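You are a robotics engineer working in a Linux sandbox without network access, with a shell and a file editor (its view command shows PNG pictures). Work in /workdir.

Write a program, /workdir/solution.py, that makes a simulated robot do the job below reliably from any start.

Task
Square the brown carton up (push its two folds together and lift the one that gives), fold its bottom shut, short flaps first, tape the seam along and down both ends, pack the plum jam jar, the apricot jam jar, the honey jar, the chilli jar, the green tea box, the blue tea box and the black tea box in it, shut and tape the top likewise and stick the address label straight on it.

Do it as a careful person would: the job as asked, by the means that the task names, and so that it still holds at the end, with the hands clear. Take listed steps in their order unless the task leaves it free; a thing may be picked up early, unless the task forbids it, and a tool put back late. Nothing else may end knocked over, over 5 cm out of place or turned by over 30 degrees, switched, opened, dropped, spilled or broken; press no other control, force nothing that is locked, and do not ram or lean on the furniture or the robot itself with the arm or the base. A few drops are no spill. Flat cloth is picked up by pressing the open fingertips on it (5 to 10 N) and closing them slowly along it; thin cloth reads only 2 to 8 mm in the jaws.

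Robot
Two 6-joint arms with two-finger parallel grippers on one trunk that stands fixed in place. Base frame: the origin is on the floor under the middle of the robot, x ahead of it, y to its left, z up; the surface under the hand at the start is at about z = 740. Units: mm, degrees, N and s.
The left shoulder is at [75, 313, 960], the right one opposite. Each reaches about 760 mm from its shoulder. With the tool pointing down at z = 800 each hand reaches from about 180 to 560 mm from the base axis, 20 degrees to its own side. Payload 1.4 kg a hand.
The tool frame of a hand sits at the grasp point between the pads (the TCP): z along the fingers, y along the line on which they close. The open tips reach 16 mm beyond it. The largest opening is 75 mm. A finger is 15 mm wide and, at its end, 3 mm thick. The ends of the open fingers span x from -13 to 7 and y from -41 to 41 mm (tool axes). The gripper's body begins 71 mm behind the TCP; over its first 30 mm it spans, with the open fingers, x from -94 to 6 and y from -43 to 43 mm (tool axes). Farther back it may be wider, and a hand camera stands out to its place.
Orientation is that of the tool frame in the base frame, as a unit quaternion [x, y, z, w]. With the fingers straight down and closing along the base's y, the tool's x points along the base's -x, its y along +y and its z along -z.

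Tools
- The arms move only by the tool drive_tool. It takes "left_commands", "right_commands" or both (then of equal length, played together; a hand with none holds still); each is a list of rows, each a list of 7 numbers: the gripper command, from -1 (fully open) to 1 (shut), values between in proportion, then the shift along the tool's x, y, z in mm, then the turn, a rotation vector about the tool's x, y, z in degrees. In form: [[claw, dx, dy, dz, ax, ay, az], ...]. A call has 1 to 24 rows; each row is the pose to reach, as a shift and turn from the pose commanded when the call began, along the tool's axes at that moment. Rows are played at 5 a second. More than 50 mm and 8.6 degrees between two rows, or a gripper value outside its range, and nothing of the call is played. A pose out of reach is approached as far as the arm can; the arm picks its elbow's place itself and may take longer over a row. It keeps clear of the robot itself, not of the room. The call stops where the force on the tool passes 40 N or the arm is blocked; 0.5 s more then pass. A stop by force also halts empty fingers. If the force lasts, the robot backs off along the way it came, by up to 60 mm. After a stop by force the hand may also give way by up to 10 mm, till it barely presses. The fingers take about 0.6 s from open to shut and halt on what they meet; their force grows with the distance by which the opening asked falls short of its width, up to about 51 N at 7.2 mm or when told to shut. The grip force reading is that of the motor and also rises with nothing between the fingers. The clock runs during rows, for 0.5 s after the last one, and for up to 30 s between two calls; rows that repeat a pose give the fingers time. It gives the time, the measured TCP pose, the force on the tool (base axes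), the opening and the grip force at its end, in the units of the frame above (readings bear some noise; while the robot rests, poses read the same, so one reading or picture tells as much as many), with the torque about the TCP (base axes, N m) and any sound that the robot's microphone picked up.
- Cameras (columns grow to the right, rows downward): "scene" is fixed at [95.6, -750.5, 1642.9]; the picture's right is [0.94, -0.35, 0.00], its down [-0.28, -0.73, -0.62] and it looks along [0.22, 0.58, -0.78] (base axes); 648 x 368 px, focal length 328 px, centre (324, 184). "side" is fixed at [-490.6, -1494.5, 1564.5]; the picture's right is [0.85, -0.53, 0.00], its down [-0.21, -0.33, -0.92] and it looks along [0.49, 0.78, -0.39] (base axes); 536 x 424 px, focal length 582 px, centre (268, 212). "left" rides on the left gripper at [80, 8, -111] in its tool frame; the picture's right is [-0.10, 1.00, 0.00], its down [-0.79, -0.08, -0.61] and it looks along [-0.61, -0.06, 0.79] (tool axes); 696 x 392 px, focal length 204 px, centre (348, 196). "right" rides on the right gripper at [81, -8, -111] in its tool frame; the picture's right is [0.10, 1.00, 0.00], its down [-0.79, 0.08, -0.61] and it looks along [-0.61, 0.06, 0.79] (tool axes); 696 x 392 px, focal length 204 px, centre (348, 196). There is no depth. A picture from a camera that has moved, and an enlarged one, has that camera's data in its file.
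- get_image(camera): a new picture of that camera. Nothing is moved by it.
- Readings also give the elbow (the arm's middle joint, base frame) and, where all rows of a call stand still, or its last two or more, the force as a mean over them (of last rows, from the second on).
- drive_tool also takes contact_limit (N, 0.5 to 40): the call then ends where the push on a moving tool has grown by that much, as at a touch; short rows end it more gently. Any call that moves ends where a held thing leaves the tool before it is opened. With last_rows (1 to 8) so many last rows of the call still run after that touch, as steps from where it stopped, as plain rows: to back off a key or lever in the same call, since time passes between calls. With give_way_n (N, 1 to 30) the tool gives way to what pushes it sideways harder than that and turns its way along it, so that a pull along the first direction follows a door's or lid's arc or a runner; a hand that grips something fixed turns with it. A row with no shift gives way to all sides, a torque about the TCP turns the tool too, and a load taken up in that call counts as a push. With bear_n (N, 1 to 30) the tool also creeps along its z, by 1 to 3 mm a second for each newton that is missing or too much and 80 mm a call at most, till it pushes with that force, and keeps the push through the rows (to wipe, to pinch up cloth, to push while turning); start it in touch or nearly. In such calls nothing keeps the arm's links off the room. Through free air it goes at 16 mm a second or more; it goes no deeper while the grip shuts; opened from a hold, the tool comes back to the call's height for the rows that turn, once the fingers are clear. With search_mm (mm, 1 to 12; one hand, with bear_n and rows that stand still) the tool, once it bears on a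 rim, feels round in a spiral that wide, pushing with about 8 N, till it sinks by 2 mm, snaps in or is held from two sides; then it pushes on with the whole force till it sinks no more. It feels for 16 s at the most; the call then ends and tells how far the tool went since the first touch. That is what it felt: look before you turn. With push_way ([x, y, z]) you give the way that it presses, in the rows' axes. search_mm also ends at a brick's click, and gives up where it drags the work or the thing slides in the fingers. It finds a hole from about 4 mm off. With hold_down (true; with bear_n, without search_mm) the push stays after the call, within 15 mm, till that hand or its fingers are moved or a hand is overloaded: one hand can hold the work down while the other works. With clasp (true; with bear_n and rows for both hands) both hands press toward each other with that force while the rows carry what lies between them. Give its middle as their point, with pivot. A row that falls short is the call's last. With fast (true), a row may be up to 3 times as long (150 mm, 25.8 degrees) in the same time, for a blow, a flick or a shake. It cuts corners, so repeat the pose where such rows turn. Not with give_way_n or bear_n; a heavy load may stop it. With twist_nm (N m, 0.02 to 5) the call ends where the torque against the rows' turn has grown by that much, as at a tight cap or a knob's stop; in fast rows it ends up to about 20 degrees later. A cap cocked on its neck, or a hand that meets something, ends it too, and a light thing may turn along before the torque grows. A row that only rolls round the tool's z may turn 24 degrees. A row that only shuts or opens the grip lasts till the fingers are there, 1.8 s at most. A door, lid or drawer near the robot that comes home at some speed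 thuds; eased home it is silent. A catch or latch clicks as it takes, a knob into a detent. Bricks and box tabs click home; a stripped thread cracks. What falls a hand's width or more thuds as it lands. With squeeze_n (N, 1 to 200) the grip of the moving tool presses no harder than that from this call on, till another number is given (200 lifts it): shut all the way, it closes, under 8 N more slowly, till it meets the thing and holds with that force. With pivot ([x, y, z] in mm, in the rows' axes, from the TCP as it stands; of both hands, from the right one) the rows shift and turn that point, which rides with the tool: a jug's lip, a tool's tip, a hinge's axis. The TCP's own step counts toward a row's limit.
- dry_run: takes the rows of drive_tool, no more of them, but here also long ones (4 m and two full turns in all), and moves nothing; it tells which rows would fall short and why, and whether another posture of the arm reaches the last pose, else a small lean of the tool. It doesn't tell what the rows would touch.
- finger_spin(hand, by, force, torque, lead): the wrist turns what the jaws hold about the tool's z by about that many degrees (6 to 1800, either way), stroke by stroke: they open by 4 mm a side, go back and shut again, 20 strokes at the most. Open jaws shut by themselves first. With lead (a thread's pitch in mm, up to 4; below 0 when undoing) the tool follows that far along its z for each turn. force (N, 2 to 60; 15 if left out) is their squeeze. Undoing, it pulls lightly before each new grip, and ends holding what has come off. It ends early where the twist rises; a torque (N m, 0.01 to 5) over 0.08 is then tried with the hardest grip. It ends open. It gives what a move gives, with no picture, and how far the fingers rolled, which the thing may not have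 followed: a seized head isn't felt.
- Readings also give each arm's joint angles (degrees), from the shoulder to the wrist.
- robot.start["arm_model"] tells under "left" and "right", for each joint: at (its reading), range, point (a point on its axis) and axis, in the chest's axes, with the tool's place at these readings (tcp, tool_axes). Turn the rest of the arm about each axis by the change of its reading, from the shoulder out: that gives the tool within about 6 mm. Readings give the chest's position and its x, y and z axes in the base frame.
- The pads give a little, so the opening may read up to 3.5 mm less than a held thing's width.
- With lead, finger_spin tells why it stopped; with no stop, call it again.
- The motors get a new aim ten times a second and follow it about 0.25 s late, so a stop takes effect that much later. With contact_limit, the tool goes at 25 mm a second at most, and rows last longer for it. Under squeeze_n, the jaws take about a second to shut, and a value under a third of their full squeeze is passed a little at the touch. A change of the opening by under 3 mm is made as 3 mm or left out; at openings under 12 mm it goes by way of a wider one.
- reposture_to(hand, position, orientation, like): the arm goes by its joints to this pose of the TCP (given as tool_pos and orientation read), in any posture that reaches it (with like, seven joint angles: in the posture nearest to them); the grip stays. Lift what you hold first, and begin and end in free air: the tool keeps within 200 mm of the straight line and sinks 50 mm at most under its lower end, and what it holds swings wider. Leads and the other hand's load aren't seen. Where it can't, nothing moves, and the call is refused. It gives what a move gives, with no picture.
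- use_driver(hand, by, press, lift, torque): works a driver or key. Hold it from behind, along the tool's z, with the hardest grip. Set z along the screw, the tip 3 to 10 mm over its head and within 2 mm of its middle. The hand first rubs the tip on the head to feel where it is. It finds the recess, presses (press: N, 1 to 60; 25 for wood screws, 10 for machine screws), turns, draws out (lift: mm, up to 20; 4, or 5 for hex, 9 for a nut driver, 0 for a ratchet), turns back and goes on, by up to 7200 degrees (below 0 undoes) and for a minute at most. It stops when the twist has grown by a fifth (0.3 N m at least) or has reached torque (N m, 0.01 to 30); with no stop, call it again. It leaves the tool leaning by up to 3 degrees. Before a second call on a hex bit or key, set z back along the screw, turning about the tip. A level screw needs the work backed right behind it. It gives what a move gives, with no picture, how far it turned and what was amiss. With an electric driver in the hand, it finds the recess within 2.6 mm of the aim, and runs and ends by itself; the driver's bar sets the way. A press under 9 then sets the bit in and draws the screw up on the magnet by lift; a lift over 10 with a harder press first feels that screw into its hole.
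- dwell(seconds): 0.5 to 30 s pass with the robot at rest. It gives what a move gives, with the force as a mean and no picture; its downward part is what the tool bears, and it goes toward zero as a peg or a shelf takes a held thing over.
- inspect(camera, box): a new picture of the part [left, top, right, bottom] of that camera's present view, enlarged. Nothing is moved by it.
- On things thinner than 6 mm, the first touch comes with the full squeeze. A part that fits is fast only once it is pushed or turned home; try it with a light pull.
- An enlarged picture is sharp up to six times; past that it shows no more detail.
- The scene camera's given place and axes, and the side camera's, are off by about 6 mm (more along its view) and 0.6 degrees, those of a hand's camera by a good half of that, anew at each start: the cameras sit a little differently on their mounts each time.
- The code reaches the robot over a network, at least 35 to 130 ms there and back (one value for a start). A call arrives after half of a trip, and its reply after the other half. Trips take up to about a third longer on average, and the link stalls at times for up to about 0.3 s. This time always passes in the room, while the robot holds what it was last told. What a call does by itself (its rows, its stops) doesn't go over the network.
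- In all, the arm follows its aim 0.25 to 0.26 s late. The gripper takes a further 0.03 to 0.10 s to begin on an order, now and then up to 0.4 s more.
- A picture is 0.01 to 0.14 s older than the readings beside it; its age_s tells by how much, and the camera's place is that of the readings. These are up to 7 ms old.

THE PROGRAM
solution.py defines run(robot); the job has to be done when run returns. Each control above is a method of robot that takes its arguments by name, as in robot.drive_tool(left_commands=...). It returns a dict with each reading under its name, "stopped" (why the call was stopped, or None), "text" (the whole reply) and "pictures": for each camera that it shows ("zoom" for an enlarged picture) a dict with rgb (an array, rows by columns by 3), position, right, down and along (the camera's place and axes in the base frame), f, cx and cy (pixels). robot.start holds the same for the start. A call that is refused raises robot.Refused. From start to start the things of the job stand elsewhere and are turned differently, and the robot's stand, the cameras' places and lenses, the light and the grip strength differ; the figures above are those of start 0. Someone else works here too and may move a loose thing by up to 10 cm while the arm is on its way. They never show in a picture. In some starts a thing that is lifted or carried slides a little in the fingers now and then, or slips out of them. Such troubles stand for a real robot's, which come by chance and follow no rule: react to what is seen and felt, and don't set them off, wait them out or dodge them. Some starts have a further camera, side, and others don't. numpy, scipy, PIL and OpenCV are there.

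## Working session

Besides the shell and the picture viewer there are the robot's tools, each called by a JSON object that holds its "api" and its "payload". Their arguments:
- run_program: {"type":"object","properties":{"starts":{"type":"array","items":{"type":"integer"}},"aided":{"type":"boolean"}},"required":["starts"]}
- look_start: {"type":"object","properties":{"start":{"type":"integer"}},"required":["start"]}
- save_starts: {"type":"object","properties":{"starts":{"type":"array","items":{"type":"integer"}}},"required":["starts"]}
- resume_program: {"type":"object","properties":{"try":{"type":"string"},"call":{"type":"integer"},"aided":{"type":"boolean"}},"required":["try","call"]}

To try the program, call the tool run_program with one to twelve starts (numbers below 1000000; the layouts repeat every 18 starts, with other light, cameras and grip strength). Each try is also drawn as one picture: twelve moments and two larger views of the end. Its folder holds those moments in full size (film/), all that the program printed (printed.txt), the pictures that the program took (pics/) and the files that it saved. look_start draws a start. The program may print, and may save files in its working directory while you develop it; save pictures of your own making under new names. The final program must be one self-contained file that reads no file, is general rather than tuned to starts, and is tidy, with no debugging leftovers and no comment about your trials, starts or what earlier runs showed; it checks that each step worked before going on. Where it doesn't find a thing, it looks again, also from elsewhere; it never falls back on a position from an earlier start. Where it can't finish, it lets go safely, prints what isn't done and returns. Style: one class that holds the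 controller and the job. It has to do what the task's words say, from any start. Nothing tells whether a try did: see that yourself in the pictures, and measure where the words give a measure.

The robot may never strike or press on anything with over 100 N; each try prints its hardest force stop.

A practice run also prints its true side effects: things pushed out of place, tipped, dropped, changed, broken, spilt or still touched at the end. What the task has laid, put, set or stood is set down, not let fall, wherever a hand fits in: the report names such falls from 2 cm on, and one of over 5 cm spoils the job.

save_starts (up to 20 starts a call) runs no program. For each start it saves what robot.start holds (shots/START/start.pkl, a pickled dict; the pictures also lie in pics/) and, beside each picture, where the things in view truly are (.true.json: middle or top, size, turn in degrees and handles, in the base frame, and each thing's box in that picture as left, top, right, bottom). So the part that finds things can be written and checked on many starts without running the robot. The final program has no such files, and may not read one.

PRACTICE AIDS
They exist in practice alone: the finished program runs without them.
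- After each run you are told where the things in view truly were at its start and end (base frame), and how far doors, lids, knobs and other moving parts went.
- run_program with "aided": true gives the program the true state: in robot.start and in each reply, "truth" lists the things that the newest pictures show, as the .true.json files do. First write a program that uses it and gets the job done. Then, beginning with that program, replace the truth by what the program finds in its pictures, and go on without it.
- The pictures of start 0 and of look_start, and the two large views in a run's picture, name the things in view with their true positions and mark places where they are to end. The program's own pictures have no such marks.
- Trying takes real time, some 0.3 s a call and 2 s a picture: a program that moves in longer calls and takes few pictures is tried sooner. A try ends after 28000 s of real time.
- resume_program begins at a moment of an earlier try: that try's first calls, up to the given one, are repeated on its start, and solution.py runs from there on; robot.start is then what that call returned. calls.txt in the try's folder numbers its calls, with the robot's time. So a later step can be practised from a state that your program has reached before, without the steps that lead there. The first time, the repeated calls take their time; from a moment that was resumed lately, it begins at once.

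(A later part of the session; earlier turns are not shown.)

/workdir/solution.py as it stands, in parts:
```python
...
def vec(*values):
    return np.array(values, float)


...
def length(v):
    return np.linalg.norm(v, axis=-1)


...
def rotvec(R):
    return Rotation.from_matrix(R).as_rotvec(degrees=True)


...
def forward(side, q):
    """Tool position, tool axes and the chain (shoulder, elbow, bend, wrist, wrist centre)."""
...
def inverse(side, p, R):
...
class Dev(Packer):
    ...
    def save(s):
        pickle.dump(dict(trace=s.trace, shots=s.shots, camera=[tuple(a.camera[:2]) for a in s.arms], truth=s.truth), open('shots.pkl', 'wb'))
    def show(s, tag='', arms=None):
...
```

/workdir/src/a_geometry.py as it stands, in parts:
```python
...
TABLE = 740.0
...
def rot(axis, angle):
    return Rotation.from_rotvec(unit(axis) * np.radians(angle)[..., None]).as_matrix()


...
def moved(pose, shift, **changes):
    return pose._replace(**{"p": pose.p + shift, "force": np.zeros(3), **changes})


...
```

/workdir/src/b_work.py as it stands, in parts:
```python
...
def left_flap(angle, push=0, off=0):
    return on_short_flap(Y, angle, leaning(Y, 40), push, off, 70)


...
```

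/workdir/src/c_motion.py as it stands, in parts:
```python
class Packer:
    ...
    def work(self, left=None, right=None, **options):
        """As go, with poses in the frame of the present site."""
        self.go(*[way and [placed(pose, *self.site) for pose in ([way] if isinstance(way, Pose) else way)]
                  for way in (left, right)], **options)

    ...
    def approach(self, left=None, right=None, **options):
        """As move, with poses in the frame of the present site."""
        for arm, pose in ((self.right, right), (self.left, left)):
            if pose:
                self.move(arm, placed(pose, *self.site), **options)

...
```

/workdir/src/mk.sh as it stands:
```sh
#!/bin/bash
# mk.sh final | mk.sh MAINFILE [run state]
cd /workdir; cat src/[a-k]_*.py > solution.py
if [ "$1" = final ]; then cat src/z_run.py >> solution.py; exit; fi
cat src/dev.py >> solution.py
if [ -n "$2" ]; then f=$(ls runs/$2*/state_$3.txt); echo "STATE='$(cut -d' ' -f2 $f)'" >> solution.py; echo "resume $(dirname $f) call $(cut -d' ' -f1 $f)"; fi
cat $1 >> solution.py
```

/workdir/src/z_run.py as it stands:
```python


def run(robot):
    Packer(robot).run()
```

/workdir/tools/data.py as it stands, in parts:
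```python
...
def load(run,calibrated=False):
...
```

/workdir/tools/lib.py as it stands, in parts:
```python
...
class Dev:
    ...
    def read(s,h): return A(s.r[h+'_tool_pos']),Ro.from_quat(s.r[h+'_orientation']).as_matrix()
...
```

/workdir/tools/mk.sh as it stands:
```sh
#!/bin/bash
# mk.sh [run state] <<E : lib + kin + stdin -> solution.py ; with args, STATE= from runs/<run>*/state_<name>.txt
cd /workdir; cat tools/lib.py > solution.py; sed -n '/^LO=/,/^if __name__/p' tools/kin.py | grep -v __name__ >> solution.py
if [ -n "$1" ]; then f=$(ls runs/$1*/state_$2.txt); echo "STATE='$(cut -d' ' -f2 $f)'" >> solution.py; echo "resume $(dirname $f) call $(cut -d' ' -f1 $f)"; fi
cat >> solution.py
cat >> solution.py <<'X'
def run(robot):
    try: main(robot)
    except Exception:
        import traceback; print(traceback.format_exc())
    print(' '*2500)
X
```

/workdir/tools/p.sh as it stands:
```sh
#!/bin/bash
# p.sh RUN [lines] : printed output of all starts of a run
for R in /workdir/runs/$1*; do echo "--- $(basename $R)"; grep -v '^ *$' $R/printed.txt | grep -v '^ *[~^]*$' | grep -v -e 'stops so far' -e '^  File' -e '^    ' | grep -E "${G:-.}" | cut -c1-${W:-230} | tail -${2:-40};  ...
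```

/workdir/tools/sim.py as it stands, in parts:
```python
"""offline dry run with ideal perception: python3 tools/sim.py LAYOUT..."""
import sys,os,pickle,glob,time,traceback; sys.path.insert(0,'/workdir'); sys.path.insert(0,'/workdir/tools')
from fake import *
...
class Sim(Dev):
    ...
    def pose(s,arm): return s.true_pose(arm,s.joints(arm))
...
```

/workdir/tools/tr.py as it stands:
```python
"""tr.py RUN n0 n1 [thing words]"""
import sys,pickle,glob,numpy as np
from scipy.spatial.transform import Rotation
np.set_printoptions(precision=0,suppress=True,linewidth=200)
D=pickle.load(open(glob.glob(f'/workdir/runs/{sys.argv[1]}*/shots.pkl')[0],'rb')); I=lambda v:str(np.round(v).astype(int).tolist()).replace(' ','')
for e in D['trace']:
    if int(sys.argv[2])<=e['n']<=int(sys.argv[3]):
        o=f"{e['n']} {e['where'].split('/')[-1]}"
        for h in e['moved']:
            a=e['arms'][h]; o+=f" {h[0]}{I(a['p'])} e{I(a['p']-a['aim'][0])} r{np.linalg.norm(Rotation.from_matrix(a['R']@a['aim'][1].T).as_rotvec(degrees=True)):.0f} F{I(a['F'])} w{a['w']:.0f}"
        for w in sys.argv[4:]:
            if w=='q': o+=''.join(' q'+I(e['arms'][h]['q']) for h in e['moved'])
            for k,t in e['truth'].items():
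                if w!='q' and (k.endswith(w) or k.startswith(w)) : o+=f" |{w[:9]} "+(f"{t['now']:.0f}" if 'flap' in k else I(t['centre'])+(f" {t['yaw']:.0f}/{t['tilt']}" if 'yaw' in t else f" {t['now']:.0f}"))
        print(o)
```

```bash
cd /workdir; cat > /tmp/blk.py <<'E'
import sys,pickle,glob,re; sys.path.insert(0,'/workdir')
from solution import *
for f in sorted(sum([glob.glob(f'/workdir/runs/{r}*/shots.pkl') for r in sys.argv[1:]],[])):
    D=pickle.load(open(f,'rb')); txt=open(f.replace('shots.pkl','printed.txt')).read()
    B={int(m[0]):m[1] for m in re.findall(r'## (\d+) stopped in row \d+ \((\w+) hand\): the arm was blocked',txt)}
    prev=None; rows=[]
    for e in D['trace']:
        if prev:
            for h in e['moved']:
                a=e['arms'][h]; b=prev['arms'][h]; s=1 if h=='right' else -1
                p,R,_=forward(s,a['q']); p0,R0,_=forward(s,b['q']); c=a['command']; c0=b['command']
                rows.append((B.get(e['n'])==h,e['n'],h[0],length(c[0]-p),length(rotvec(c[1]@R.T)),length(c[0]-c0[0]),length(p-p0),length(rotvec(c[1]@c0[1].T)),length(rotvec(R@R0.T)),length(vec(*a['aim'][3])),e['t']-prev['t']))
        prev=e
    print(f.split('/')[-2])
    sel=[r for r in rows if r[0]][:7]+sorted([r for r in rows if not r[0]],key=lambda r:-r[3])[:7]+[r for r in rows if not r[0] and r[2]=='r' and 13<r[9]<19][:6]
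    for r in sel: print('  ',r[0],r[1],r[2],'gap %.0f %.0f  cmd %.0f act %.0f  rot cmd %.0f act %.0f F %.0f dt %.1f'%r[3:])
E
python3 /tmp/blk.py 068 067_start43
```

```text
067_start43
   False 194 r gap 110 26  cmd 83 act 6  rot cmd 20 act 1 F 26 dt 3.2
   False 266 r gap 109 26  cmd 84 act 6  rot cmd 21 act 1 F 26 dt 3.2
   False 231 r gap 108 25  cmd 83 act 5  rot cmd 20 act 1 F 26 dt 3.2
   False 159 r gap 106 25  cmd 84 act 7  rot cmd 20 act 1 F 26 dt 3.2
   False 194 l gap 105 24  cmd 78 act 5  rot cmd 18 act 1 F 26 dt 3.2
   False 266 l gap 105 24  cmd 79 act 5  rot cmd 18 act 1 F 26 dt 3.2
   False 159 l gap 104 24  cmd 79 act 4  rot cmd 18 act 1 F 26 dt 3.2
068_start43
   True 168 r gap 142 34  cmd 13 act 8  rot cmd 3 act 2 F 33 dt 1.7
   True 201 r gap 144 35  cmd 13 act 7  rot cmd 3 act 2 F 33 dt 1.4
   True 233 r gap 145 35  cmd 13 act 6  rot cmd 3 act 1 F 33 dt 1.3
   True 289 r gap 167 38  cmd 15 act 8  rot cmd 3 act 2 F 33 dt 1.4
   True 305 r gap 145 35  cmd 13 act 8  rot cmd 3 act 2 F 33 dt 1.4
   True 329 r gap 166 38  cmd 15 act 8  rot cmd 3 act 2 F 33 dt 1.5
   True 345 r gap 148 35  cmd 13 act 8  rot cmd 3 act 2 F 33 dt 1.3
   False 368 r gap 146 33  cmd 15 act 1  rot cmd 3 act 0 F 30 dt 1.2
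   False 288 r gap 146 33  cmd 15 act 1  rot cmd 3 act 0 F 30 dt 1.2
   False 328 r gap 145 33  cmd 15 act 1  rot cmd 3 act 0 F 30 dt 1.2
   False 168 l gap 135 31  cmd 12 act 6  rot cmd 3 act 1 F 33 dt 1.7
   False 289 l gap 134 31  cmd 12 act 6  rot cmd 3 act 1 F 33 dt 1.4
   False 265 r gap 134 32  cmd 13 act 1  rot cmd 3 act 0 F 33 dt 1.2
   False 287 r gap 133 29  cmd 15 act 1  rot cmd 3 act 0 F 27 dt 1.2
   False 162 r gap 60 13  cmd 27 act 2  rot cmd 6 act 1 F 14 dt 1.4
   False 163 r gap 76 17  cmd 18 act 1  rot cmd 4 act 0 F 18 dt 1.2
   False 178 r gap 64 14  cmd 28 act 3  rot cmd 7 act 1 F 14 dt 1.4
   False 179 r gap 81 18  cmd 19 act 2  rot cmd 4 act 0 F 18 dt 1.2
   False 186 r gap 72 15  cmd 30 act 2  rot cmd 7 act 0 F 14 dt 1.4
   False 187 r gap 90 20  cmd 20 act 1  rot cmd 5 act 0 F 18 dt 1.2
068_start46
   True 161 r gap 130 26  cmd 26 act 6  rot cmd 5 act 1 F 18 dt 1.8
   True 172 r gap 144 29  cmd 29 act 5  rot cmd 6 act 1 F 18 dt 1.7
   True 182 r gap 113 23  cmd 45 act 2  rot cmd 9 act 1 F 14 dt 1.9
   True 193 r gap 133 27  cmd 27 act 4  rot cmd 6 act 1 F 18 dt 1.7
   True 204 r gap 140 28  cmd 29 act 3  rot cmd 6 act 1 F 18 dt 1.7
   True 214 r gap 114 23  cmd 45 act 4  rot cmd 9 act 1 F 14 dt 1.8
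   True 225 r gap 130 26  cmd 26 act 4  rot cmd 5 act 1 F 18 dt 1.7
   False 356 r gap 159 38  cmd 13 act 1  rot cmd 3 act 0 F 33 dt 1.2
   False 355 r gap 148 34  cmd 13 act 1  rot cmd 3 act 0 F 30 dt 1.2
   False 400 l gap 136 27  cmd 14 act 7  rot cmd 3 act 1 F 27 dt 1.8
   False 354 r gap 136 31  cmd 13 act 1  rot cmd 3 act 0 F 27 dt 1.2
   False 374 r gap 131 28  cmd 17 act 3  rot cmd 4 act 0 F 21 dt 1.2
   False 356 l gap 129 28  cmd 12 act 1  rot cmd 3 act 0 F 33 dt 1.2
   False 284 r gap 125 26  cmd 25 act 1  rot cmd 5 act 0 F 18 dt 1.2
   False 160 r gap 100 19  cmd 39 act 2  rot cmd 8 act 0 F 14 dt 1.4
   False 171 r gap 111 22  cmd 43 act 5  rot cmd 9 act 1 F 14 dt 1.4
   False 192 r gap 103 20  cmd 40 act 2  rot cmd 8 act 0 F 14 dt 1.4
   False 203 r gap 108 22  cmd 43 act 2  rot cmd 9 act 0 F 14 dt 1.4
   False 224 r gap 100 20  cmd 39 act 2  rot cmd 8 act 0 F 14 dt 1.4
   False 235 r gap 106 22  cmd 43 act 4  rot cmd 9 act 1 F 14 dt 1.4
```

```bash
cd /workdir; cat > /tmp/blk.py <<'E'
import sys,pickle,glob,re; sys.path.insert(0,'/workdir')
from solution import *
np.set_printoptions(precision=0,suppress=True)
for f in sorted(sum([glob.glob(f'/workdir/runs/{r}*/shots.pkl') for r in sys.argv[1:]],[])):
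    D=pickle.load(open(f,'rb')); txt=open(f.replace('shots.pkl','printed.txt')).read()
    B={int(m[0]):m[1] for m in re.findall(r'## (\d+) stopped in row \d+ \((\w+) hand\): the arm was blocked',txt)}
    prev=None; rows=[]
    for e in D['trace']:
        if prev:
            for h in e['moved']:
                a=e['arms'][h]; b=prev['arms'][h]; s=1 if h=='right' else -1
                qc=inverse(s,*a['command'][:2]); q0=b['q'] if B.get(e['n']) else a['q']
                rows.append((B.get(e['n'])==h,e['n'],h[0],abs(qc-q0).max(),qc-q0,qc,length(vec(*a['aim'][3]))))
        prev=e
    print(f.split('/')[-2])
    sel=sorted([r for r in rows if r[0]],key=lambda r:r[3])[:5]+sorted([r for r in rows if not r[0]],key=lambda r:-r[3])[:6]
    for r in sel: print('  ',*r[:3],round(r[3]),r[4].round(),r[5].round(),round(r[6]))
E
python3 /tmp/blk.py 068
```

```text
068_start43
   True 168 r 29 [  8.  -1.  -1.  -1. -29.   9.] [ 16.  23. 130.   0.  49.  16.] 33
   True 305 r 30 [  8.  -1.  -1.  -1. -30.   8.] [ 16.  25. 131.  -3.  49.  16.] 33
   True 201 r 30 [  8.  -1.  -1.  -1. -30.   8.] [ 16.  23. 130.   0.  49.  16.] 33
   True 329 r 30 [  8.  -2.  -3.  -9. -30.   9.] [ 27.  24. 126.  -7.  69.  18.] 33
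   True 369 r 30 [  8.  -2.  -3. -10. -30.   9.] [ 27.  24. 126.  -7.  69.  18.] 33
   False 265 r 29 [  8.  -1.  -1.  -2. -29.   8.] [ 16.  25. 131.  -3.  49.  16.] 33
   False 265 l 28 [  7.   0.  -3. -11. -28.   8.] [ 14.  36. 113.  12.  42.  21.] 33
   False 398 r 28 [  8.  -0.   0.   3. -28.   8.] [ 11.  25. 131.   3.  39.  14.] 33
   False 168 l 28 [  7.   0.  -3. -11. -28.   8.] [ 14.  36. 113.  12.  42.  21.] 33
   False 344 r 27 [  7.  -1.  -1.  -1. -27.   7.] [ 16.  25. 131.  -3.  51.  15.] 30
   False 232 r 27 [  7.  -1.  -1.  -1. -27.   8.] [ 16.  23. 130.   0.  52.  15.] 30
068_start46
   True 214 r 11 [  3.  -3.  -4. -11.  -9.   4.] [ 35.  24. 121.   3. 102.  45.] 14
   True 182 r 12 [  3.  -3.  -4. -12.  -9.   4.] [ 35.  26. 118.   4. 102.  45.] 14
   True 273 r 12 [  2.  -3.  -5. -12. -10.   4.] [ 33.  22. 127.  -2. 102.  43.] 14
   True 161 r 13 [  4.  -3.  -4. -13. -13.   5.] [ 28.  21. 128. -16.  82.  42.] 18
   True 296 r 13 [  3.  -3.  -4. -13. -13.   5.] [ 28.  17. 135. -15.  89.  40.] 18
   False 356 r 27 [  6.  -3.  -5. -17. -27.   8.] [ 16.  10. 150. -35.  56.  38.] 33
   False 356 l 26 [  8.   1.   2.   7. -26.   7.] [13. 56. 83. 55. 31.  1.] 33
   False 400 l 26 [  8.   2.   0.  -3. -26.   7.] [23. 50. 89. 38. 55. 15.] 27
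   False 355 r 24 [  5.  -3.  -5. -15. -24.   7.] [ 16.  10. 150. -34.  58.  38.] 30
   False 355 l 24 [  7.   1.   1.   6. -24.   6.] [13. 56. 83. 54. 34.  0.] 30
   False 399 l 23 [  7.   2.   0.  -2. -23.   6.] [22. 50. 89. 38. 58. 15.] 24
```

```bash
cd /workdir; tools/p.sh 067_start44 22; python3 tools/tr.py 067_start44 196 240 "n carton" | cut -c1-190
```

```text
--- 067_start44
[126] trouble t=259 l p=[405.2 120.6 755.9] e=[ 4.4 -2.9  5.8] r=[-1.2 -0.6 -0.2] F=[ 1.6 -1.4  0.6] w=0.0 q=[ 18  41 106  20  75  27]
[126] trouble t=259 r p=[ 459.2 -309.5  767. ] e=[-2.9 -0.5 -0.7] r=[0.  0.5 0.1] F=[-0.5 -0.4  1. ] w=0.0 q=[ -8  37 109  12  69 -11]
  [137|40] tape gun [ 401 -496   40] d=[-2  0 -1] s=0.75 true [414.0, -496.0, 769.0] 40.0
  [151|41] tape gun [ 404 -503   39] d=[ 4 -3 -1] s=0.85 true [415.0, -504.0, 769.0] 40.0
  [157|43] carton [ 469 -109   11] d=[  5 -22   0] s=0.76 true [ 482. -100.  747.] yaw 11 wall 2 bb0 fb0 lb0 rb0 bt0 ft0 lt0 rt0
Trying again: the carton is not where it was.
[157] trouble t=307 l p=[401.2 127.  907.6] e=[ 1.6 -3.4  1.5] r=[-0.2 -0.2  0. ] F=[-4.2  0.4 -0.1] w=0.0 q=[17 25 93 50 76 27]
[157] trouble t=307 r p=[ 464.9 -311.8  907.3] e=[ 2.8 -2.8 -0.4] r=[ 0.1 -0.2  0.1] F=[-2.1  0.7 -0.2] w=0.0 q=[ -8  23  95  40  69 -11]
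  [168|44] tape gun [ 402 -504   39] d=[-1  0  0] s=0.77 true [415.0, -504.0, 769.0] 40.0
  [181|45] tape gun [ 380 -523   40] d=[ 0 -3  0] s=0.75 true [392.0, -524.0, 769.0] 41.0
  [187|47] carton [ 470 -109   11] d=[1 0 0] s=0.85 true [ 482. -100.  747.] yaw 11 wall 2 bb0 fb0 lb0 rb0 bt0 ft0 lt0 rt0
  ## 200 the left forearm leant on something, up to 5 N
  ## 201 the left forearm leant on something, up to 5 N
  [208|49] carton [ 507 -137    3    2    0    0   -2    0] d=[31  8 -7] s=0.90 true [ 514. -129.  828.] yaw 4 wall 91 bb-1 fb0 lb1 rb0 bt0 ft0 lt0 rt0
== squaring the carton up: n=208 t=429 shots=49
  [223|51] carton [435 -55  14  -8   0   2  -1   0] d=[5 0 4] s=0.71 true [442. -48. 876.] yaw 14 wall 81 bb-1 fb0 lb1 rb0 bt0 ft0 lt0 rt0
== standing it bottom up: n=223 t=462 shots=51
  ## 239 stopped in row 15 (right hand): the held thing left the tool; the commanded pose is now the measured one
 File "solution.py", line 1839, in run
RuntimeError: stopped in row 15 (right hand): the held thing left the tool; the commanded pose is now the measured one
[239] FAIL t=516 l p=[ 292.9  319.7 1019.9] e=[-2.1 -0.3 -0.1] r=[0.4 0.1 0.2] F=[ 1.2 -0.7  0.4] w=0.0 q=[ -4  -7 100  74  94  -5]
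[239] FAIL t=516 r p=[ 294.1 -320.1 1021.1] e=[0. 0. 0.] r=[0. 0. 0.] F=[ 2.2 -0.3  1.1] w=0.0 q=[-6 -5 99 75 87 -4]
196 square_up:1371 l[408,95,756] e[1,0,6] r1 F[-3,6,3] w0 r[428,-159,917] e[-8,-3,-12] r3 F[2,-3,1] w0 |n carton [461,-37,747] -83/2
197 square_up:1372 l[412,107,766] e[-4,8,-13] r3 F[1,1,-3] w0 |n carton [458,-14,750] -85/3
198 square_up:1373 l[435,-6,761] e[-2,7,-7] r3 F[0,1,0] w0 r[475,-281,917] e[1,-5,-1] r2 F[-2,0,-1] w0 |n carton [493,-126,751] -80/4
199 square_up:1375 r[466,-165,870] e[17,-23,20] r5 F[-3,-8,12] w0 |n carton [522,-128,749] -86/4
200 wait:804 |n carton [524,-126,748] -86/3
201 square_up:1377 r[483,-325,909] e[0,0,1] r0 F[-3,1,0] w0 |n carton [515,-131,743] -86/1
202 square_up:1378 l[428,26,996] e[10,-9,10] r4 F[-2,2,-1] w0 r[492,-360,960] e[2,0,3] r0 F[-1,1,0] w0 |n carton [515,-131,742] -86/0
203 move:883 l[445,-3,1017] e[2,-1,4] r1 F[-3,0,-1] w0 |n carton [515,-131,742] -86/0
205 move:883 l[292,322,1021] e[-3,2,1] r0 F[1,0,1] w0 |n carton [515,-131,742] -86/0
206 move:883 r[423,-228,993] e[-5,3,-5] r1 F[3,0,0] w0 |n carton [515,-131,742] -86/0
208 move:883 r[293,-320,1021] e[-2,0,1] r0 F[1,0,2] w0 |n carton [515,-131,742] -86/0
209 move:883 r[477,-317,947] e[-3,-1,-2] r1 F[-2,2,0] w0 |n carton [515,-131,742] -86/0
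210 move:883 l[457,38,949] e[-4,0,-1] r1 F[0,-1,1] w0 |n carton [515,-131,742] -86/0
211 clasp:1394 l[461,15,840] e[2,2,4] r1 F[0,0,1] w0 r[475,-293,832] e[0,-1,-5] r1 F[0,-1,1] w0 |n carton [515,-131,742] -86/0
212 settle:791 l[460,13,838] e[2,-1,2] r1 F[-1,1,0] w0 r[474,-290,835] e[-2,2,-1] r1 F[1,-2,-2] w0 |n carton [515,-131,742] -86/0
213 clasp:1396 l[463,-7,840] e[3,0,4] r1 F[-1,7,0] w0 r[471,-271,832] e[-3,1,-4] r1 F[1,-8,-2] w0 |n carton [515,-131,742] -87/0
214 bring:1400 l[410,69,939] e[2,-6,23] r5 F[-4,6,-1] w0 r[459,-189,943] e[5,-4,28] r6 F[-2,-5,-1] w0 |n carton [357,-66,907] -75/97
215 bring:1400 l[408,76,916] e[0,1,1] r0 F[-2,5,1] w0 r[454,-183,921] e[0,3,5] r1 F[-1,-6,0] w0 |n carton [355,-56,876] -75/90
216 bring:1403 l[404,99,913] e[0,-1,-3] r1 F[2,0,0] w0 r[454,-209,915] e[-4,1,-1] r2 F[3,0,1] w0 |n carton [355,-57,876] -75/90
217 bring:1404 l[391,141,976] e[0,-3,2] r0 F[2,0,1] w0 r[460,-254,976] e[-1,1,1] r1 F[3,-1,2] w0 |n carton [355,-57,876] -75/90
218 move:883 l[352,56,1070] e[0,1,-1] r0 F[2,0,2] w0 |n carton [355,-57,876] -75/90
220 move:883 l[295,319,1019] e[0,-1,-1] r0 F[2,-1,2] w0 |n carton [355,-57,876] -75/90
221 move:883 r[360,-165,1075] e[0,1,0] r0 F[3,0,1] w0 |n carton [355,-57,876] -75/90
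223 move:883 r[293,-320,1020] e[-2,0,0] r0 F[1,1,1] w0 |n carton [355,-57,876] -75/90
224 move:883 r[471,-215,1056] e[-3,2,-4] r14 F[-4,1,-2] w70 |n carton [355,-57,876] -75/90
225 move:883 l[392,117,1055] e[0,-1,0] r1 F[-2,1,-1] w70 |n carton [355,-57,876] -75/90
226 crease_short_flaps:1483 l[395,108,986] e[1,-1,-2] r1 F[0,0,0] w70 r[470,-211,985] e[-4,2,-6] r4 F[-1,0,-1] w70 |n carton [355,-57,876] -75/90
227 settle:791 l[395,108,989] e[0,-1,1] r0 F[2,0,1] w70 r[477,-211,992] e[4,2,2] r6 F[2,0,0] w70 |n carton [355,-57,876] -75/90
228 crease_short_flaps:1484 l[406,28,968] e[-8,-3,-9] r2 F[-2,2,1] w70 r[462,-136,974] e[6,2,-8] r2 F[3,1,0] w70 |n carton [390,-83,876] -14/90
229 crease_short_flaps:1485 l[406,27,913] e[-11,11,-7] r4 F[-2,1,6] w70 r[457,-122,938] e[6,-1,16] r3 F[0,-1,13] w70 |n carton [379,-97,876] -3/90
230 wait:804 |n carton [380,-98,876] -2/90
231 crease_short_flaps:1487 l[412,35,974] e[-1,3,-5] r1 F[-1,-1,-1] w70 r[456,-144,982] e[1,-6,-1] r1 F[-2,-1,-2] w70 |n carton [386,-132,895] -5/99
232 crease_short_flaps:1488 l[407,65,1050] e[2,-1,1] r1 F[-1,0,-2] w70 r[454,-141,1019] e[-2,-2,-4] r4 F[0,0,-1] w70 |n carton [390,-114,903] -17/99
233 move:883 l[382,40,1032] e[2,0,-1] r0 F[3,-1,2] w0 |n carton [390,-114,903] -17/99
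235 move:883 l[307,308,1020] e[12,-12,0] r10 F[2,-1,1] w0 |n carton [390,-114,903] -17/99
236 move:883 l[293,320,1020] e[-2,0,0] r0 F[2,1,1] w0 |n carton [390,-114,904] -17/99
237 move:883 r[415,-125,1048] e[-2,-1,-7] r2 F[3,-1,0] w2 |n carton [416,-18,919] -79/85
239 move:883 r[294,-320,1021] e[-1,0,1] r0 F[2,0,1] w0 |n carton [336,-198,876] -95/90
```

```bash
cd /workdir; python3 - <<'E'
import sys,pickle,glob; sys.path.insert(0,'/workdir')
from solution import *
np.set_printoptions(precision=0,suppress=True)
D=pickle.load(open(glob.glob('runs/067_start44*/shots.pkl')[0],'rb'))
for e in D['trace']:
    if e['n'] in (227,228,229):
        print(e['n'],e['site'])
        for k,t in e['truth'].items():
            if 'carton' in k and 'top' not in k: print('   ',k,t['centre'],t.get('now'),t.get('yaw'))
        for h,a in e['arms'].items(): print('   ',h,[ (a['p']+a['R']@vec(0,s*36,16)).round() for s in(-1,1)],a['q'].round(), 'aim',[ (a['aim'][0]+a['aim'][1]@vec(0,s*36,16)).round() for s in(-1,1)])
E
ls runs/067_start44*/ runs/067_start44*/pics | head -30; cat src/b_image.py
```

```text
227 (array([435., -55.,  14.,  -8.,  70.,  70.,  -1.,   0.]), 187)
    brown carton [355.0, -57.0, 876.0] None -75.0
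runs/067_start44/:
calls.txt
film
film.png
pics
printed.txt
shots.pkl
solution.py
state_fail.txt
state_s1.txt
state_s2.txt
state_s3.txt
state_t126.txt
state_t157.txt

runs/067_start44/pics:
000_left.json
000_left.png
000_right.json
000_right.png
000_scene.json
000_scene.png
000_side.json
000_side.png
004_left.json
004_left.png
005_right.json
005_right.png
007_right.json
007_right.png
# ---------------------------------------------------------------- pictures

def camera_axes(picture):
    return frame(vec(*picture["along"]), vec(*picture["right"]))


def project(view, points):
    local = (points - view.p) @ view.R
    return view.middle + view.f * local[..., :2] / np.maximum(local[..., 2:], 5)


def sample(image, pixels, outside=0.0):
    """An image's values at an array of (column, row) places."""
    flat = np.clip(pixels.reshape(-1, 2) - .5, -9, 9999).astype(np.float32)
    grid = np.resize(flat, (len(flat) // 1000 + 1, 1000, 2)) if len(flat) else np.zeros((1, 1, 2), np.float32)
    values = cv2.remap(image, grid, None, cv2.INTER_LINEAR, borderValue=(outside,) * 3)
    return values.reshape(-1, *image.shape[2:])[:len(flat)].reshape(pixels.shape[:-1] + image.shape[2:])


def cover(view, parts, grow):
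    """The pixels behind convex parts, each given by its corners."""
    mask = np.zeros(view.rgb.shape[:2], np.uint8)
    for part in parts:
        if ((part - view.p) @ view.R[:, 2]).max() > 5:
            cv2.fillConvexPoly(mask, cv2.convexHull(project(view, part).astype(np.int32)), 1)
    return cv2.dilate(mask, np.ones((2 * grow + 1,) * 2, np.uint8)).astype(np.float32)


def hiding(view, others, parts=None):
    """The pixels that the robot hides, and those other things that are not behind the given parts."""
    far = np.inf if parts is None else length(np.vstack(parts).mean(0) - view.p) + 20
    return np.maximum(view.hidden, cover(view, [part for part in others if length(part.mean(0) - view.p) < far], 2))


# How much a pixel looks like each thing, from its colour as a share of the table's.
LOOKS = {
    "board": lambda r, g, b: (np.minimum(r - b, 2.5 * (g - b)) - 2 * np.maximum(r - 2.5 * b, 0)) / .28,
    "gold": lambda r, g, b: (np.minimum(r, g) - 1.2 * b) / .16,
    "red": lambda r, g, b: (r - 2 * g + b) / .35,
    "green": lambda r, g, b: (g - np.maximum(r, b)) / .1,
    "blue": lambda r, g, b: (b - np.maximum(r, g)) / .1,
    "black": lambda r, g, b: (.6 - g - np.minimum(3 * (abs(r - g) + abs(b - g)), .4)) / .25,
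    "white": lambda r, g, b: (np.minimum(r, b) - .25) / .45,
}


def look(view, name):
    return LOOKS[name](*np.moveaxis(view.colour, -1, 0))


def silhouette(view, parts, spacing=5):
    """Points on the outline of convex parts, as weights of their corners, and outward normals in the picture."""
    pixels = project(view, np.vstack(parts))
    weights, normals, hulls, first = [], [], [], 0
    for part in parts:
        a = first + cv2.convexHull(pixels[first:first + len(part)].astype(np.float32), returnPoints=False)[:, 0]
        b, first = np.roll(a, -1), first + len(part)
        side = pixels[b] - pixels[a]
        outward = unit(side[:, ::-1] * (1, -1))
        hulls.append((outward, (outward * pixels[a]).sum(1)))
        ends = np.r_[0, np.cumsum(np.minimum(length(side), 500))]
        along = np.arange(spacing / 2, ends[-1], spacing)
        k = np.searchsorted(ends, along) - 1
        t = (along - ends[k]) / np.diff(ends)[k]
        mix = np.zeros((len(k), len(pixels)))
        mix[np.arange(len(k)), a[k]], mix[np.arange(len(k)), b[k]] = 1 - t, t
        weights.append(mix)
        normals.append(outward[k])
    weights, normals = np.vstack(weights), np.vstack(normals)
    points = weights @ np.vstack(parts)
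    beside = project(view, points) + 2 * normals
    free = (points - view.p) @ view.R[:, 2] > 40
    for outward, offset in hulls:
        free &= (beside @ outward.T - offset).max(1) > 0
    return weights[free], normals[free]


def edges(view, image, hidden, parts, reach):
    """Where the picture shows the outline: weights, normals and pixels, and how many points were in view."""
    weights, normals = silhouette(view, parts)
    steps = np.arange(-reach - 2, reach + 2.1, .5)
    lines = project(view, weights @ np.vstack(parts))[:, None] + normals[:, None] * steps[:, None]
    values, blind = sample(image, lines), sample(hidden, lines, 1.0) > 0
    drop = (values[:, :-6] - values[:, 6:]) * ~(blind[:, :-6] | blind[:, 6:])
    before, peak, after = drop[:, :-2], drop[:, 1:-1], drop[:, 2:]
    offsets = steps[4:-4] + .25 * (after - before) / np.maximum(2 * peak - before - after, 1e-6)
    merit = peak * (peak >= np.maximum(before, after)) * np.exp(-.5 * (steps[4:-4] / reach) ** 2)
    best, centre = (np.arange(len(merit)), merit.argmax(1)), len(steps) // 2
    seen = ~blind[:, centre - 3:centre + 4].any(1)
    found = seen & (merit[best] > .09)
    pixels = lines[:, centre] + normals * offsets[best][:, None]
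    return weights[found], normals[found], pixels[found], seen.sum()


def fit(views, name, shape, guess, spread, others=(), reaches=(12, 7, 4, 3)):
    """Bring the outline of shape(x), a list of convex parts, onto the edges in the pictures.

    Gives x, its standard errors, and for each view the outline points that match and that are in view.
    """
    layers = [(view, look(view, name), hiding(view, others, shape(guess))) for view in views]
    x, spread = guess, vec(*spread)

    def misses(trial):
        points = np.vstack(shape(trial))
        return np.concatenate([((project(view, weights @ points) - pixels) * normals).sum(1)
                               for view, (weights, normals, pixels, _) in zip(views, found)])

    for reach in reaches:
        found = [edges(*layer, shape(x), reach) for layer in layers]
        miss = misses(x)
        slopes = np.stack([misses(x + step) - miss for step in np.diag(spread / 1000)], 1) * 1000
        change = np.zeros(len(x))
        for scale in reach / vec(1, 2, 3, 4, 4, 4):
            trust = 1 / (1 + ((miss + slopes @ change) / scale) ** 2) / scale ** 2 / 4
            information = slopes.T * trust @ slopes + np.eye(len(x))
            change = -np.linalg.solve(information, slopes.T @ (trust * miss) + (x - guess) / spread)
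        x = x + change * spread
    close = np.split(abs(misses(x)) < 2, np.cumsum([len(each[0]) for each in found])[:-1])
    matched, seen = vec(*map(np.sum, close)), vec(*[each[3] for each in found])
    return SimpleNamespace(x=x, errors=spread * np.sqrt(np.diag(np.linalg.inv(information))), matched=matched,
                           seen=seen, support=matched.sum() / (seen.sum() + 5))


def scan(views, name, shape, guess, span, yaws, others=(), step=8, count=1):
    """The best (x, score) for shape(x) within a span round a guess, at places well apart."""
    shifts = vec(*product(*(np.arange(-side, side + 1, step) for side in span), (0,)))
    scores = np.zeros((len(yaws), len(shifts)))
    for view in views:
        hidden = hiding(view, others, shape(guess))
        image = cv2.GaussianBlur(np.clip(look(view, name), 0, 1), (0, 0), 1.5)
        for row, yaw in zip(scores, yaws):
            parts = shape(vec(*guess[:2], yaw, *guess[3:]))
            weights, normals = silhouette(view, parts, 2)
            few = np.linspace(0, len(weights), min(len(weights), 32), endpoint=False).astype(int)
            points, across = weights[few] @ np.vstack(parts), normals[few] @ view.R[:, :2].T * step * 1.2
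            inner, outer = (project(view, shifts[:, None] + points + sign * across) for sign in (-1, 1))
            seen = (sample(hidden, inner, 1.0) + sample(hidden, outer, 1.0)) == 0
            row += ((sample(image, inner) - sample(image, outer)) * seen).sum(1) / 32 / len(views)
    best, places = scores.max(0), []
    for _ in range(count):
        k = best.argmax()
        places.append((vec(*(guess[:2] + shifts[k, :2]), yaws[scores[:, k].argmax()], *guess[3:]), best[k]))
        best[length(shifts - shifts[k]) < 3 * step] = -1
    return places


GRID = np.stack(np.meshgrid(np.arange(100., 860, 5), np.arange(-740., 740, 5), TABLE, indexing="ij"), -1)[:, :, 0]


def carve(views, name, height, others=()):
    """A map over GRID of how well all pictures agree that a point at some height has a look."""
    total, weight = 0.0, .15
    for view in views:
        pixels = project(view, GRID + Z * height)
        seen = sample(hiding(view, others), pixels, 1.0) == 0
        seen = seen * np.minimum(350 / length(GRID - view.p), 1) ** 2
        total, weight = total + seen * np.clip(sample(look(view, name), pixels), 0, 1), weight + seen
    return total / weight


def peaks(chart, count):
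    chart, places = cv2.GaussianBlur(chart, (0, 0), 2), []
    while len(places) < count and chart.max() > .2:
        places.append(GRID.reshape(-1, 3)[chart.argmax()])
        chart[length(GRID - places[-1]) < 42] = 0
    return places

Traceback (most recent call last):
  File "<stdin>", line 9, in <module>
KeyError: 'centre'
```

```bash
cd /workdir; python3 - <<'E'
import sys,pickle,glob; sys.path.insert(0,'/workdir')
from solution import *
np.set_printoptions(precision=0,suppress=True)
D=pickle.load(open(glob.glob('runs/067_start44*/shots.pkl')[0],'rb'))
for e in D['trace']:
    if e['n'] in (227,228,229):
        print(e['n'])
        print('  ',{k[13:].replace(' flap',''):(t.get('centre'),t.get('now')) for k,t in e['truth'].items() if 'carton' in k and 'top' not in k})
        for h,a in e['arms'].items(): print('   ',h,[ (a['p']+a['R']@vec(0,s*36,16)).round() for s in(-1,1)],a['q'].round(), 'aim',[ (a['aim'][0]+a['aim'][1]@vec(0,s*36,16)).round() for s in(-1,1)])
E
```

```text
227
   {'': ([355.0, -57.0, 876.0], None), 'inside': (None, None), 'left bottom': ([412.0, 69.0, 966.0], 1.2), 'right bottom': ([472.0, -166.0, 966.0], 0.1), 'left wall': ([411.0, 70.0, 876.0], 81.0), 'right wall': ([472.0, -166.0, 876.0], 81.0), 'back bottom': ([529.0, -39.0, 970.0], -1.1), 'front bottom': ([356.0, -57.0, 970.0], 0.3)}
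    left [array([362.,  90., 976.]), array([432., 107., 976.])] [ 22.   7.  98.  46.  62. -49.] aim [array([362.,  91., 976.]), array([432., 108., 976.])]
    right [array([ 442., -211.,  975.]), array([ 512., -196.,  982.])] [-4. 40. 56. 86. 61. 73.] aim [array([ 437., -214.,  977.]), array([ 507., -197.,  977.])]
228
   {'': ([390.0, -83.0, 876.0], None), 'inside': (None, None), 'left bottom': ([348.0, -11.0, 966.0], 3.1), 'front bottom': ([390.0, -84.0, 970.0], -1.0), 'left wall': ([347.0, -9.0, 876.0], 43.3), 'right bottom': ([581.0, -69.0, 966.0], 2.5), 'back bottom': ([539.0, 4.0, 970.0], -0.3), 'back wall': ([539.0, 4.0, 877.0], 136.7)}
    left [array([373.,  10., 957.]), array([443.,  27., 955.])] [ 33.  19.  89.  42.  67. -39.] aim [array([381.,  13., 965.]), array([451.,  30., 965.])]
    right [array([ 425., -138.,  958.]), array([ 496., -122.,  959.])] [ 8. 38. 62. 81. 66. 86.] aim [array([ 419., -141.,  967.]), array([ 489., -124.,  967.])]
229
   {'': ([379.0, -97.0, 876.0], None), 'inside': (None, None), 'front bottom': ([379.0, -100.0, 970.0], -2.7), 'left wall': ([331.0, -44.0, 877.0], 34.3), 'back wall': ([524.0, -4.0, 877.0], 145.7), 'left bottom': ([333.0, -47.0, 966.0], 4.9), 'right bottom': ([572.0, -57.0, 966.0], 2.0), 'back bottom': ([524.0, -4.0, 970.0], -0.3)}
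    left [array([373.,   9., 902.]), array([443.,  27., 899.])] [ 33.  22.  97.  32.  67. -38.] aim [array([385.,  -2., 908.]), array([455.,  15., 908.])]
    right [array([ 422., -127.,  921.]), array([ 492., -109.,  924.])] [13. 35. 72. 70. 75. 90.] aim [array([ 415., -126.,  906.]), array([ 485., -109.,  906.])]
```

```bash
cd /workdir; grep -h -A1 -E "^== squaring|^== standing" runs/06[5-7]*/printed.txt | grep -E "carton \[" | cut -c1-170; cat > /tmp/e.py <<'E'
def st(d,tag):
    T=d.truth; c=lambda k: vec(*T['brown carton '+k if k else 'brown carton']['centre'])
    x=d.site[0]; R=rot(Z,x[2]); L=lambda p:((p-(x[0],x[1],TABLE+187))@R).round().astype(int)
    f=[L(d.pose(a).p+16*d.pose(a).R[:,2]) for a in d.arms]
    print(tag,'wall',T['brown carton left wall']['now'],'yaw',round(T['brown carton']['yaw']+90-x[2]),'flaps',T['brown carton left bottom flap']['now'],T['brown carton right bottom flap']['now'],'L',L(c('left wall'))[:2],'R',L(c('right wall'))[:2],'tips',*f,'F',*[(vec(*d.reply[a.name+'_wrist_force'])@R).round() for a in d.arms])
def main(d):
    right=right_flap
    d.site=(d.carton.x,187)
    d.approach(moved(left_flap(-15,0,25),70*Z),moved(right(-15,0,15),70*Z))
    d.work(left_flap(-15,0,15),right(-15,0,10),hold=1,settle=1); st(d,'pre')
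    for a in (-6,0,4,8,12,18,24,30,36,42,48):
        d.work(*[f(a,min(max(a,0)/10,4.5)) for f in (left_flap,right)],step=15); st(d,a)
E
src/mk.sh /tmp/e.py 067_start44 s3
```

```text
  [198|54] carton [417 -54  11  -1   0  -1   1   1] d=[2 1 1] s=0.74 true [417. -58. 876.] yaw 11 wall 88 bb0 fb1 lb0 rb0 bt0 ft0 lt1 rt0
  [213|56] carton [420 -57  13   1  68  76   0   2] d=[ 3 -2  2] s=0.73 true [416. -56. 876.] yaw 12 wall 88 bb0 fb1 lb74 rb75 bt0 ft0 lt1 rt0
  [198|47] carton [413 -56  14  -6  -3  -1   2   0] d=[-2 -1  4] s=0.84 true [420. -53. 876.] yaw 14 wall 85 bb0 fb1 lb0 rb0 bt0 ft0 lt0 rt0
  [213|49] carton [405 -58  17   0  67  74   5  -6] d=[-8 -2  3] s=0.73 true [417. -52. 876.] yaw 17 wall 88 bb-1 fb-1 lb76 rb72 bt0 ft0 lt0 rt0
  [154|43] carton [414 -55  13  -5  -3  -1   2   0] d=[-1  0  3] s=0.87 true [420. -56. 876.] yaw 13 wall 85 bb0 fb0 lb0 rb0 bt0 ft0 lt0 rt0
  [169|45] carton [412 -55  16  -1  69  76  -1  -1] d=[-2  0  2] s=0.86 true [418. -56. 876.] yaw 15 wall 88 bb-1 fb-1 lb75 rb74 bt0 ft0 lt0 rt0
  [223|51] carton [435 -55  14  -8   0   2  -1   0] d=[5 0 4] s=0.71 true [442. -48. 876.] yaw 14 wall 81 bb-1 fb0 lb1 rb0 bt0 ft0 lt0 rt0
resume runs/067_start44 call 223
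```

{"api": "resume_program", "payload": {"try": "067_start44", "call": 223, "aided": true}}

```text
start 44: the program ran to its end; ended at 483 s after 15 calls; force stops 0; side effects: parcel back bottom is still touched; parcel right bottom is still touched; parcel front bottom is still touched; parcel left bottom is still touched; picture: runs/069_start44/film.png
truly, at the start (base frame, mm): brown carton middle [460.0, 5.0, 742.0], turned -79.0 degrees; plum jam jar middle [401.0, 357.0, 771.0], turned -159.0 degrees; brown carton inside top [417.0, -3.0, 828.0], turned -79.0 degrees; apricot jam jar middle [406.0, 225.0, 771.0], turned -8.0 degrees; honey jar middle [493.0, 258.0, 771.0], turned 65.0 degrees; chilli jar middle [735.0, 208.0, 771.0], turned 67.0 degrees; green tea box middle [531.0, 401.0, 774.0], turned -26.0 degrees; blue tea box middle [565.0, 302.0, 774.0], turned -83.0 degrees; black tea box middle [633.0, 183.0, 774.0], turned -123.0 degrees; address label middle [558.0, -545.0, 815.0], turned -124.0 degrees; brown carton front bottom flap middle [368.0, -12.0, 742.0], turned to 0.0 degrees (shut 90.0, open 0.0); brown carton left bottom flap middle [365.0, 23.0, 749.0], turned to 0.0 degrees (shut 90.0, open 0.0); brown carton back bottom flap middle [399.0, -179.0, 752.0], turned to 0.0 degrees (shut 90.0, open 0.0); brown carton right bottom flap middle [410.0, -213.0, 745.0], turned to -0.0 degrees (shut 90.0, open 0.0); brown carton left wall middle [454.0, 40.0, 749.0], turned to 2.0 degrees (shut 90.0, open 0.0); brown carton back wall middle [492.0, -162.0, 752.0], turned to 178.0 degrees (shut 90.0, open 0.0)
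truly, at the end (base frame, mm): brown carton middle [323.0, -84.0, 876.0], turned -24.0 degrees; plum jam jar middle [401.0, 357.0, 771.0], turned -159.0 degrees; brown carton inside top [359.0, -5.0, 921.0], turned -24.0 degrees; apricot jam jar middle [406.0, 465.0, 771.0], turned -106.0 degrees; honey jar middle [493.0, 258.0, 771.0], turned 65.0 degrees; chilli jar middle [735.0, 208.0, 771.0], turned 67.0 degrees; green tea box middle [531.0, 401.0, 774.0], turned -26.0 degrees; blue tea box middle [565.0, 302.0, 774.0], turned -83.0 degrees; black tea box middle [633.0, 183.0, 774.0], turned -123.0 degrees; address label middle [558.0, -545.0, 815.0], turned -124.0 degrees; brown carton right bottom flap middle [515.0, -108.0, 966.0], turned to 4.3 degrees (shut 90.0, open 0.0); brown carton back bottom flap middle [489.0, -34.0, 970.0], turned to -1.9 degrees (shut 90.0, open 0.0); brown carton right wall middle [516.0, -111.0, 876.0], turned to 39.7 degrees (shut 90.0, open 0.0); brown carton left bottom flap middle [297.0, -11.0, 966.0], turned to 4.6 degrees (shut 90.0, open 0.0); brown carton back wall middle [488.0, -35.0, 876.0], turned to 140.3 degrees (shut 90.0, open 0.0); brown carton front bottom flap middle [322.0, -85.0, 970.0], turned to -2.0 degrees (shut 90.0, open 0.0)
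truly, parts that move: brown carton front bottom flap turns from 90 (shut) to 0 (open) degrees: 0 at the start, -2.1 to 0.3 on the way, -2 at the end; brown carton left bottom flap turns from 90 (shut) to 0 (open) degrees: 0 at the start, 0 to 8 on the way, 4.6 at the end; brown carton back bottom flap turns from 90 (shut) to 0 (open) degrees: 0 at the start, -2 to 0.2 on the way, -1.9 at the end; brown carton right bottom flap turns from 90 (shut) to 0 (open) degrees: -0 at the start, -0 to 7.4 on the way, 4.3 at the end; brown carton left wall turns from 90 (shut) to 0 (open) degrees: 2 at the start, 2 to 135 on the way, 59.7 at the end; brown carton back wall turns from 90 (shut) to 0 (open) degrees: 178 at the start, 85 to 178 on the way, 140.3 at the end; brown carton right wall turns from 90 (shut) to 0 (open) degrees: 2 at the start, 2 to 135 on the way, 39.7 at the end; brown carton back top flap turns from 90 (shut) to 0 (open) degrees: 0 at the start, 0 to 0.3 on the way, 0.3 at the end
```

```bash
cd /workdir; tools/p.sh 069
```

```text
--- 069_start44
pre wall 81.0 yaw 1 flaps 1.2 0.1 L [  7 127] R [  10 -117] tips [  1 157  48] [   3 -154   44] F [-0.  0.  1.] [ 2. -1.  1.]
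-6 wall 81.1 yaw 1 flaps 1.3 0.1 L [  7 126] R [  11 -118] tips [  3 133  59] [   4 -135   46] F [-2.  2. -1.] [ 3. -1.  0.]
0 wall 81.1 yaw 4 flaps 1.3 0.5 L [ -3 124] R [  15 -119] tips [  5 128  57] [   3 -130   50] F [-2.  3.  0.] [ 3. -3. -0.]
4 wall 81.1 yaw 7 flaps 3.5 1.8 L [ -8 123] R [  21 -119] tips [  5 124  58] [   3 -127   50] F [-1.  2. -0.] [ 2. -2. -0.]
8 wall 81.1 yaw 7 flaps 5.3 5.0 L [ -8 123] R [  21 -119] tips [  2 122  57] [   3 -123   50] F [-1.  5.  0.] [ 3. -3.  1.]
12 wall 72.4 yaw 16 flaps 6.8 5.9 L [-14 121] R [  52 -113] tips [ -1 118  54] [   3 -116   50] F [-2.  3. -0.] [ 2. -3. -0.]
18 wall 64.4 yaw 25 flaps 6.5 5.5 L [-40 114] R [  64 -107] tips [ -3 110  54] [   4 -110   49] F [-2.  4.  1.] [ 2. -3.  0.]
24 wall 59.7 yaw 27 flaps 8.0 7.4 L [-43 109] R [  68 -107] tips [ -3 104  54] [   7 -107   49] F [-3.  5. -0.] [ 1. -3. -1.]
30 wall 59.7 yaw 47 flaps 3.1 1.6 L [-43 109] R [ 62 -82] tips [-3 93 47] [  5 -92  49] F [-2.  2. -1.] [-0. -0.  1.]
36 wall 59.7 yaw 49 flaps 3.9 3.0 L [-43 109] R [ 64 -80] tips [-5 86 47] [  6 -87  47] F [-1.  5.  1.] [-2.  0.  0.]
42 wall 59.7 yaw 50 flaps 4.3 3.6 L [-43 109] R [ 65 -77] tips [-7 80 45] [  5 -84  41] F [-3.  4.  2.] [ 3. -3.  2.]
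48 wall 59.7 yaw 52 flaps 4.5 4.3 L [-43 109] R [ 66 -74] tips [-9 75 43] [  5 -80  30] F [-1.  4.  6.] [ 4. -2.  1.]
```

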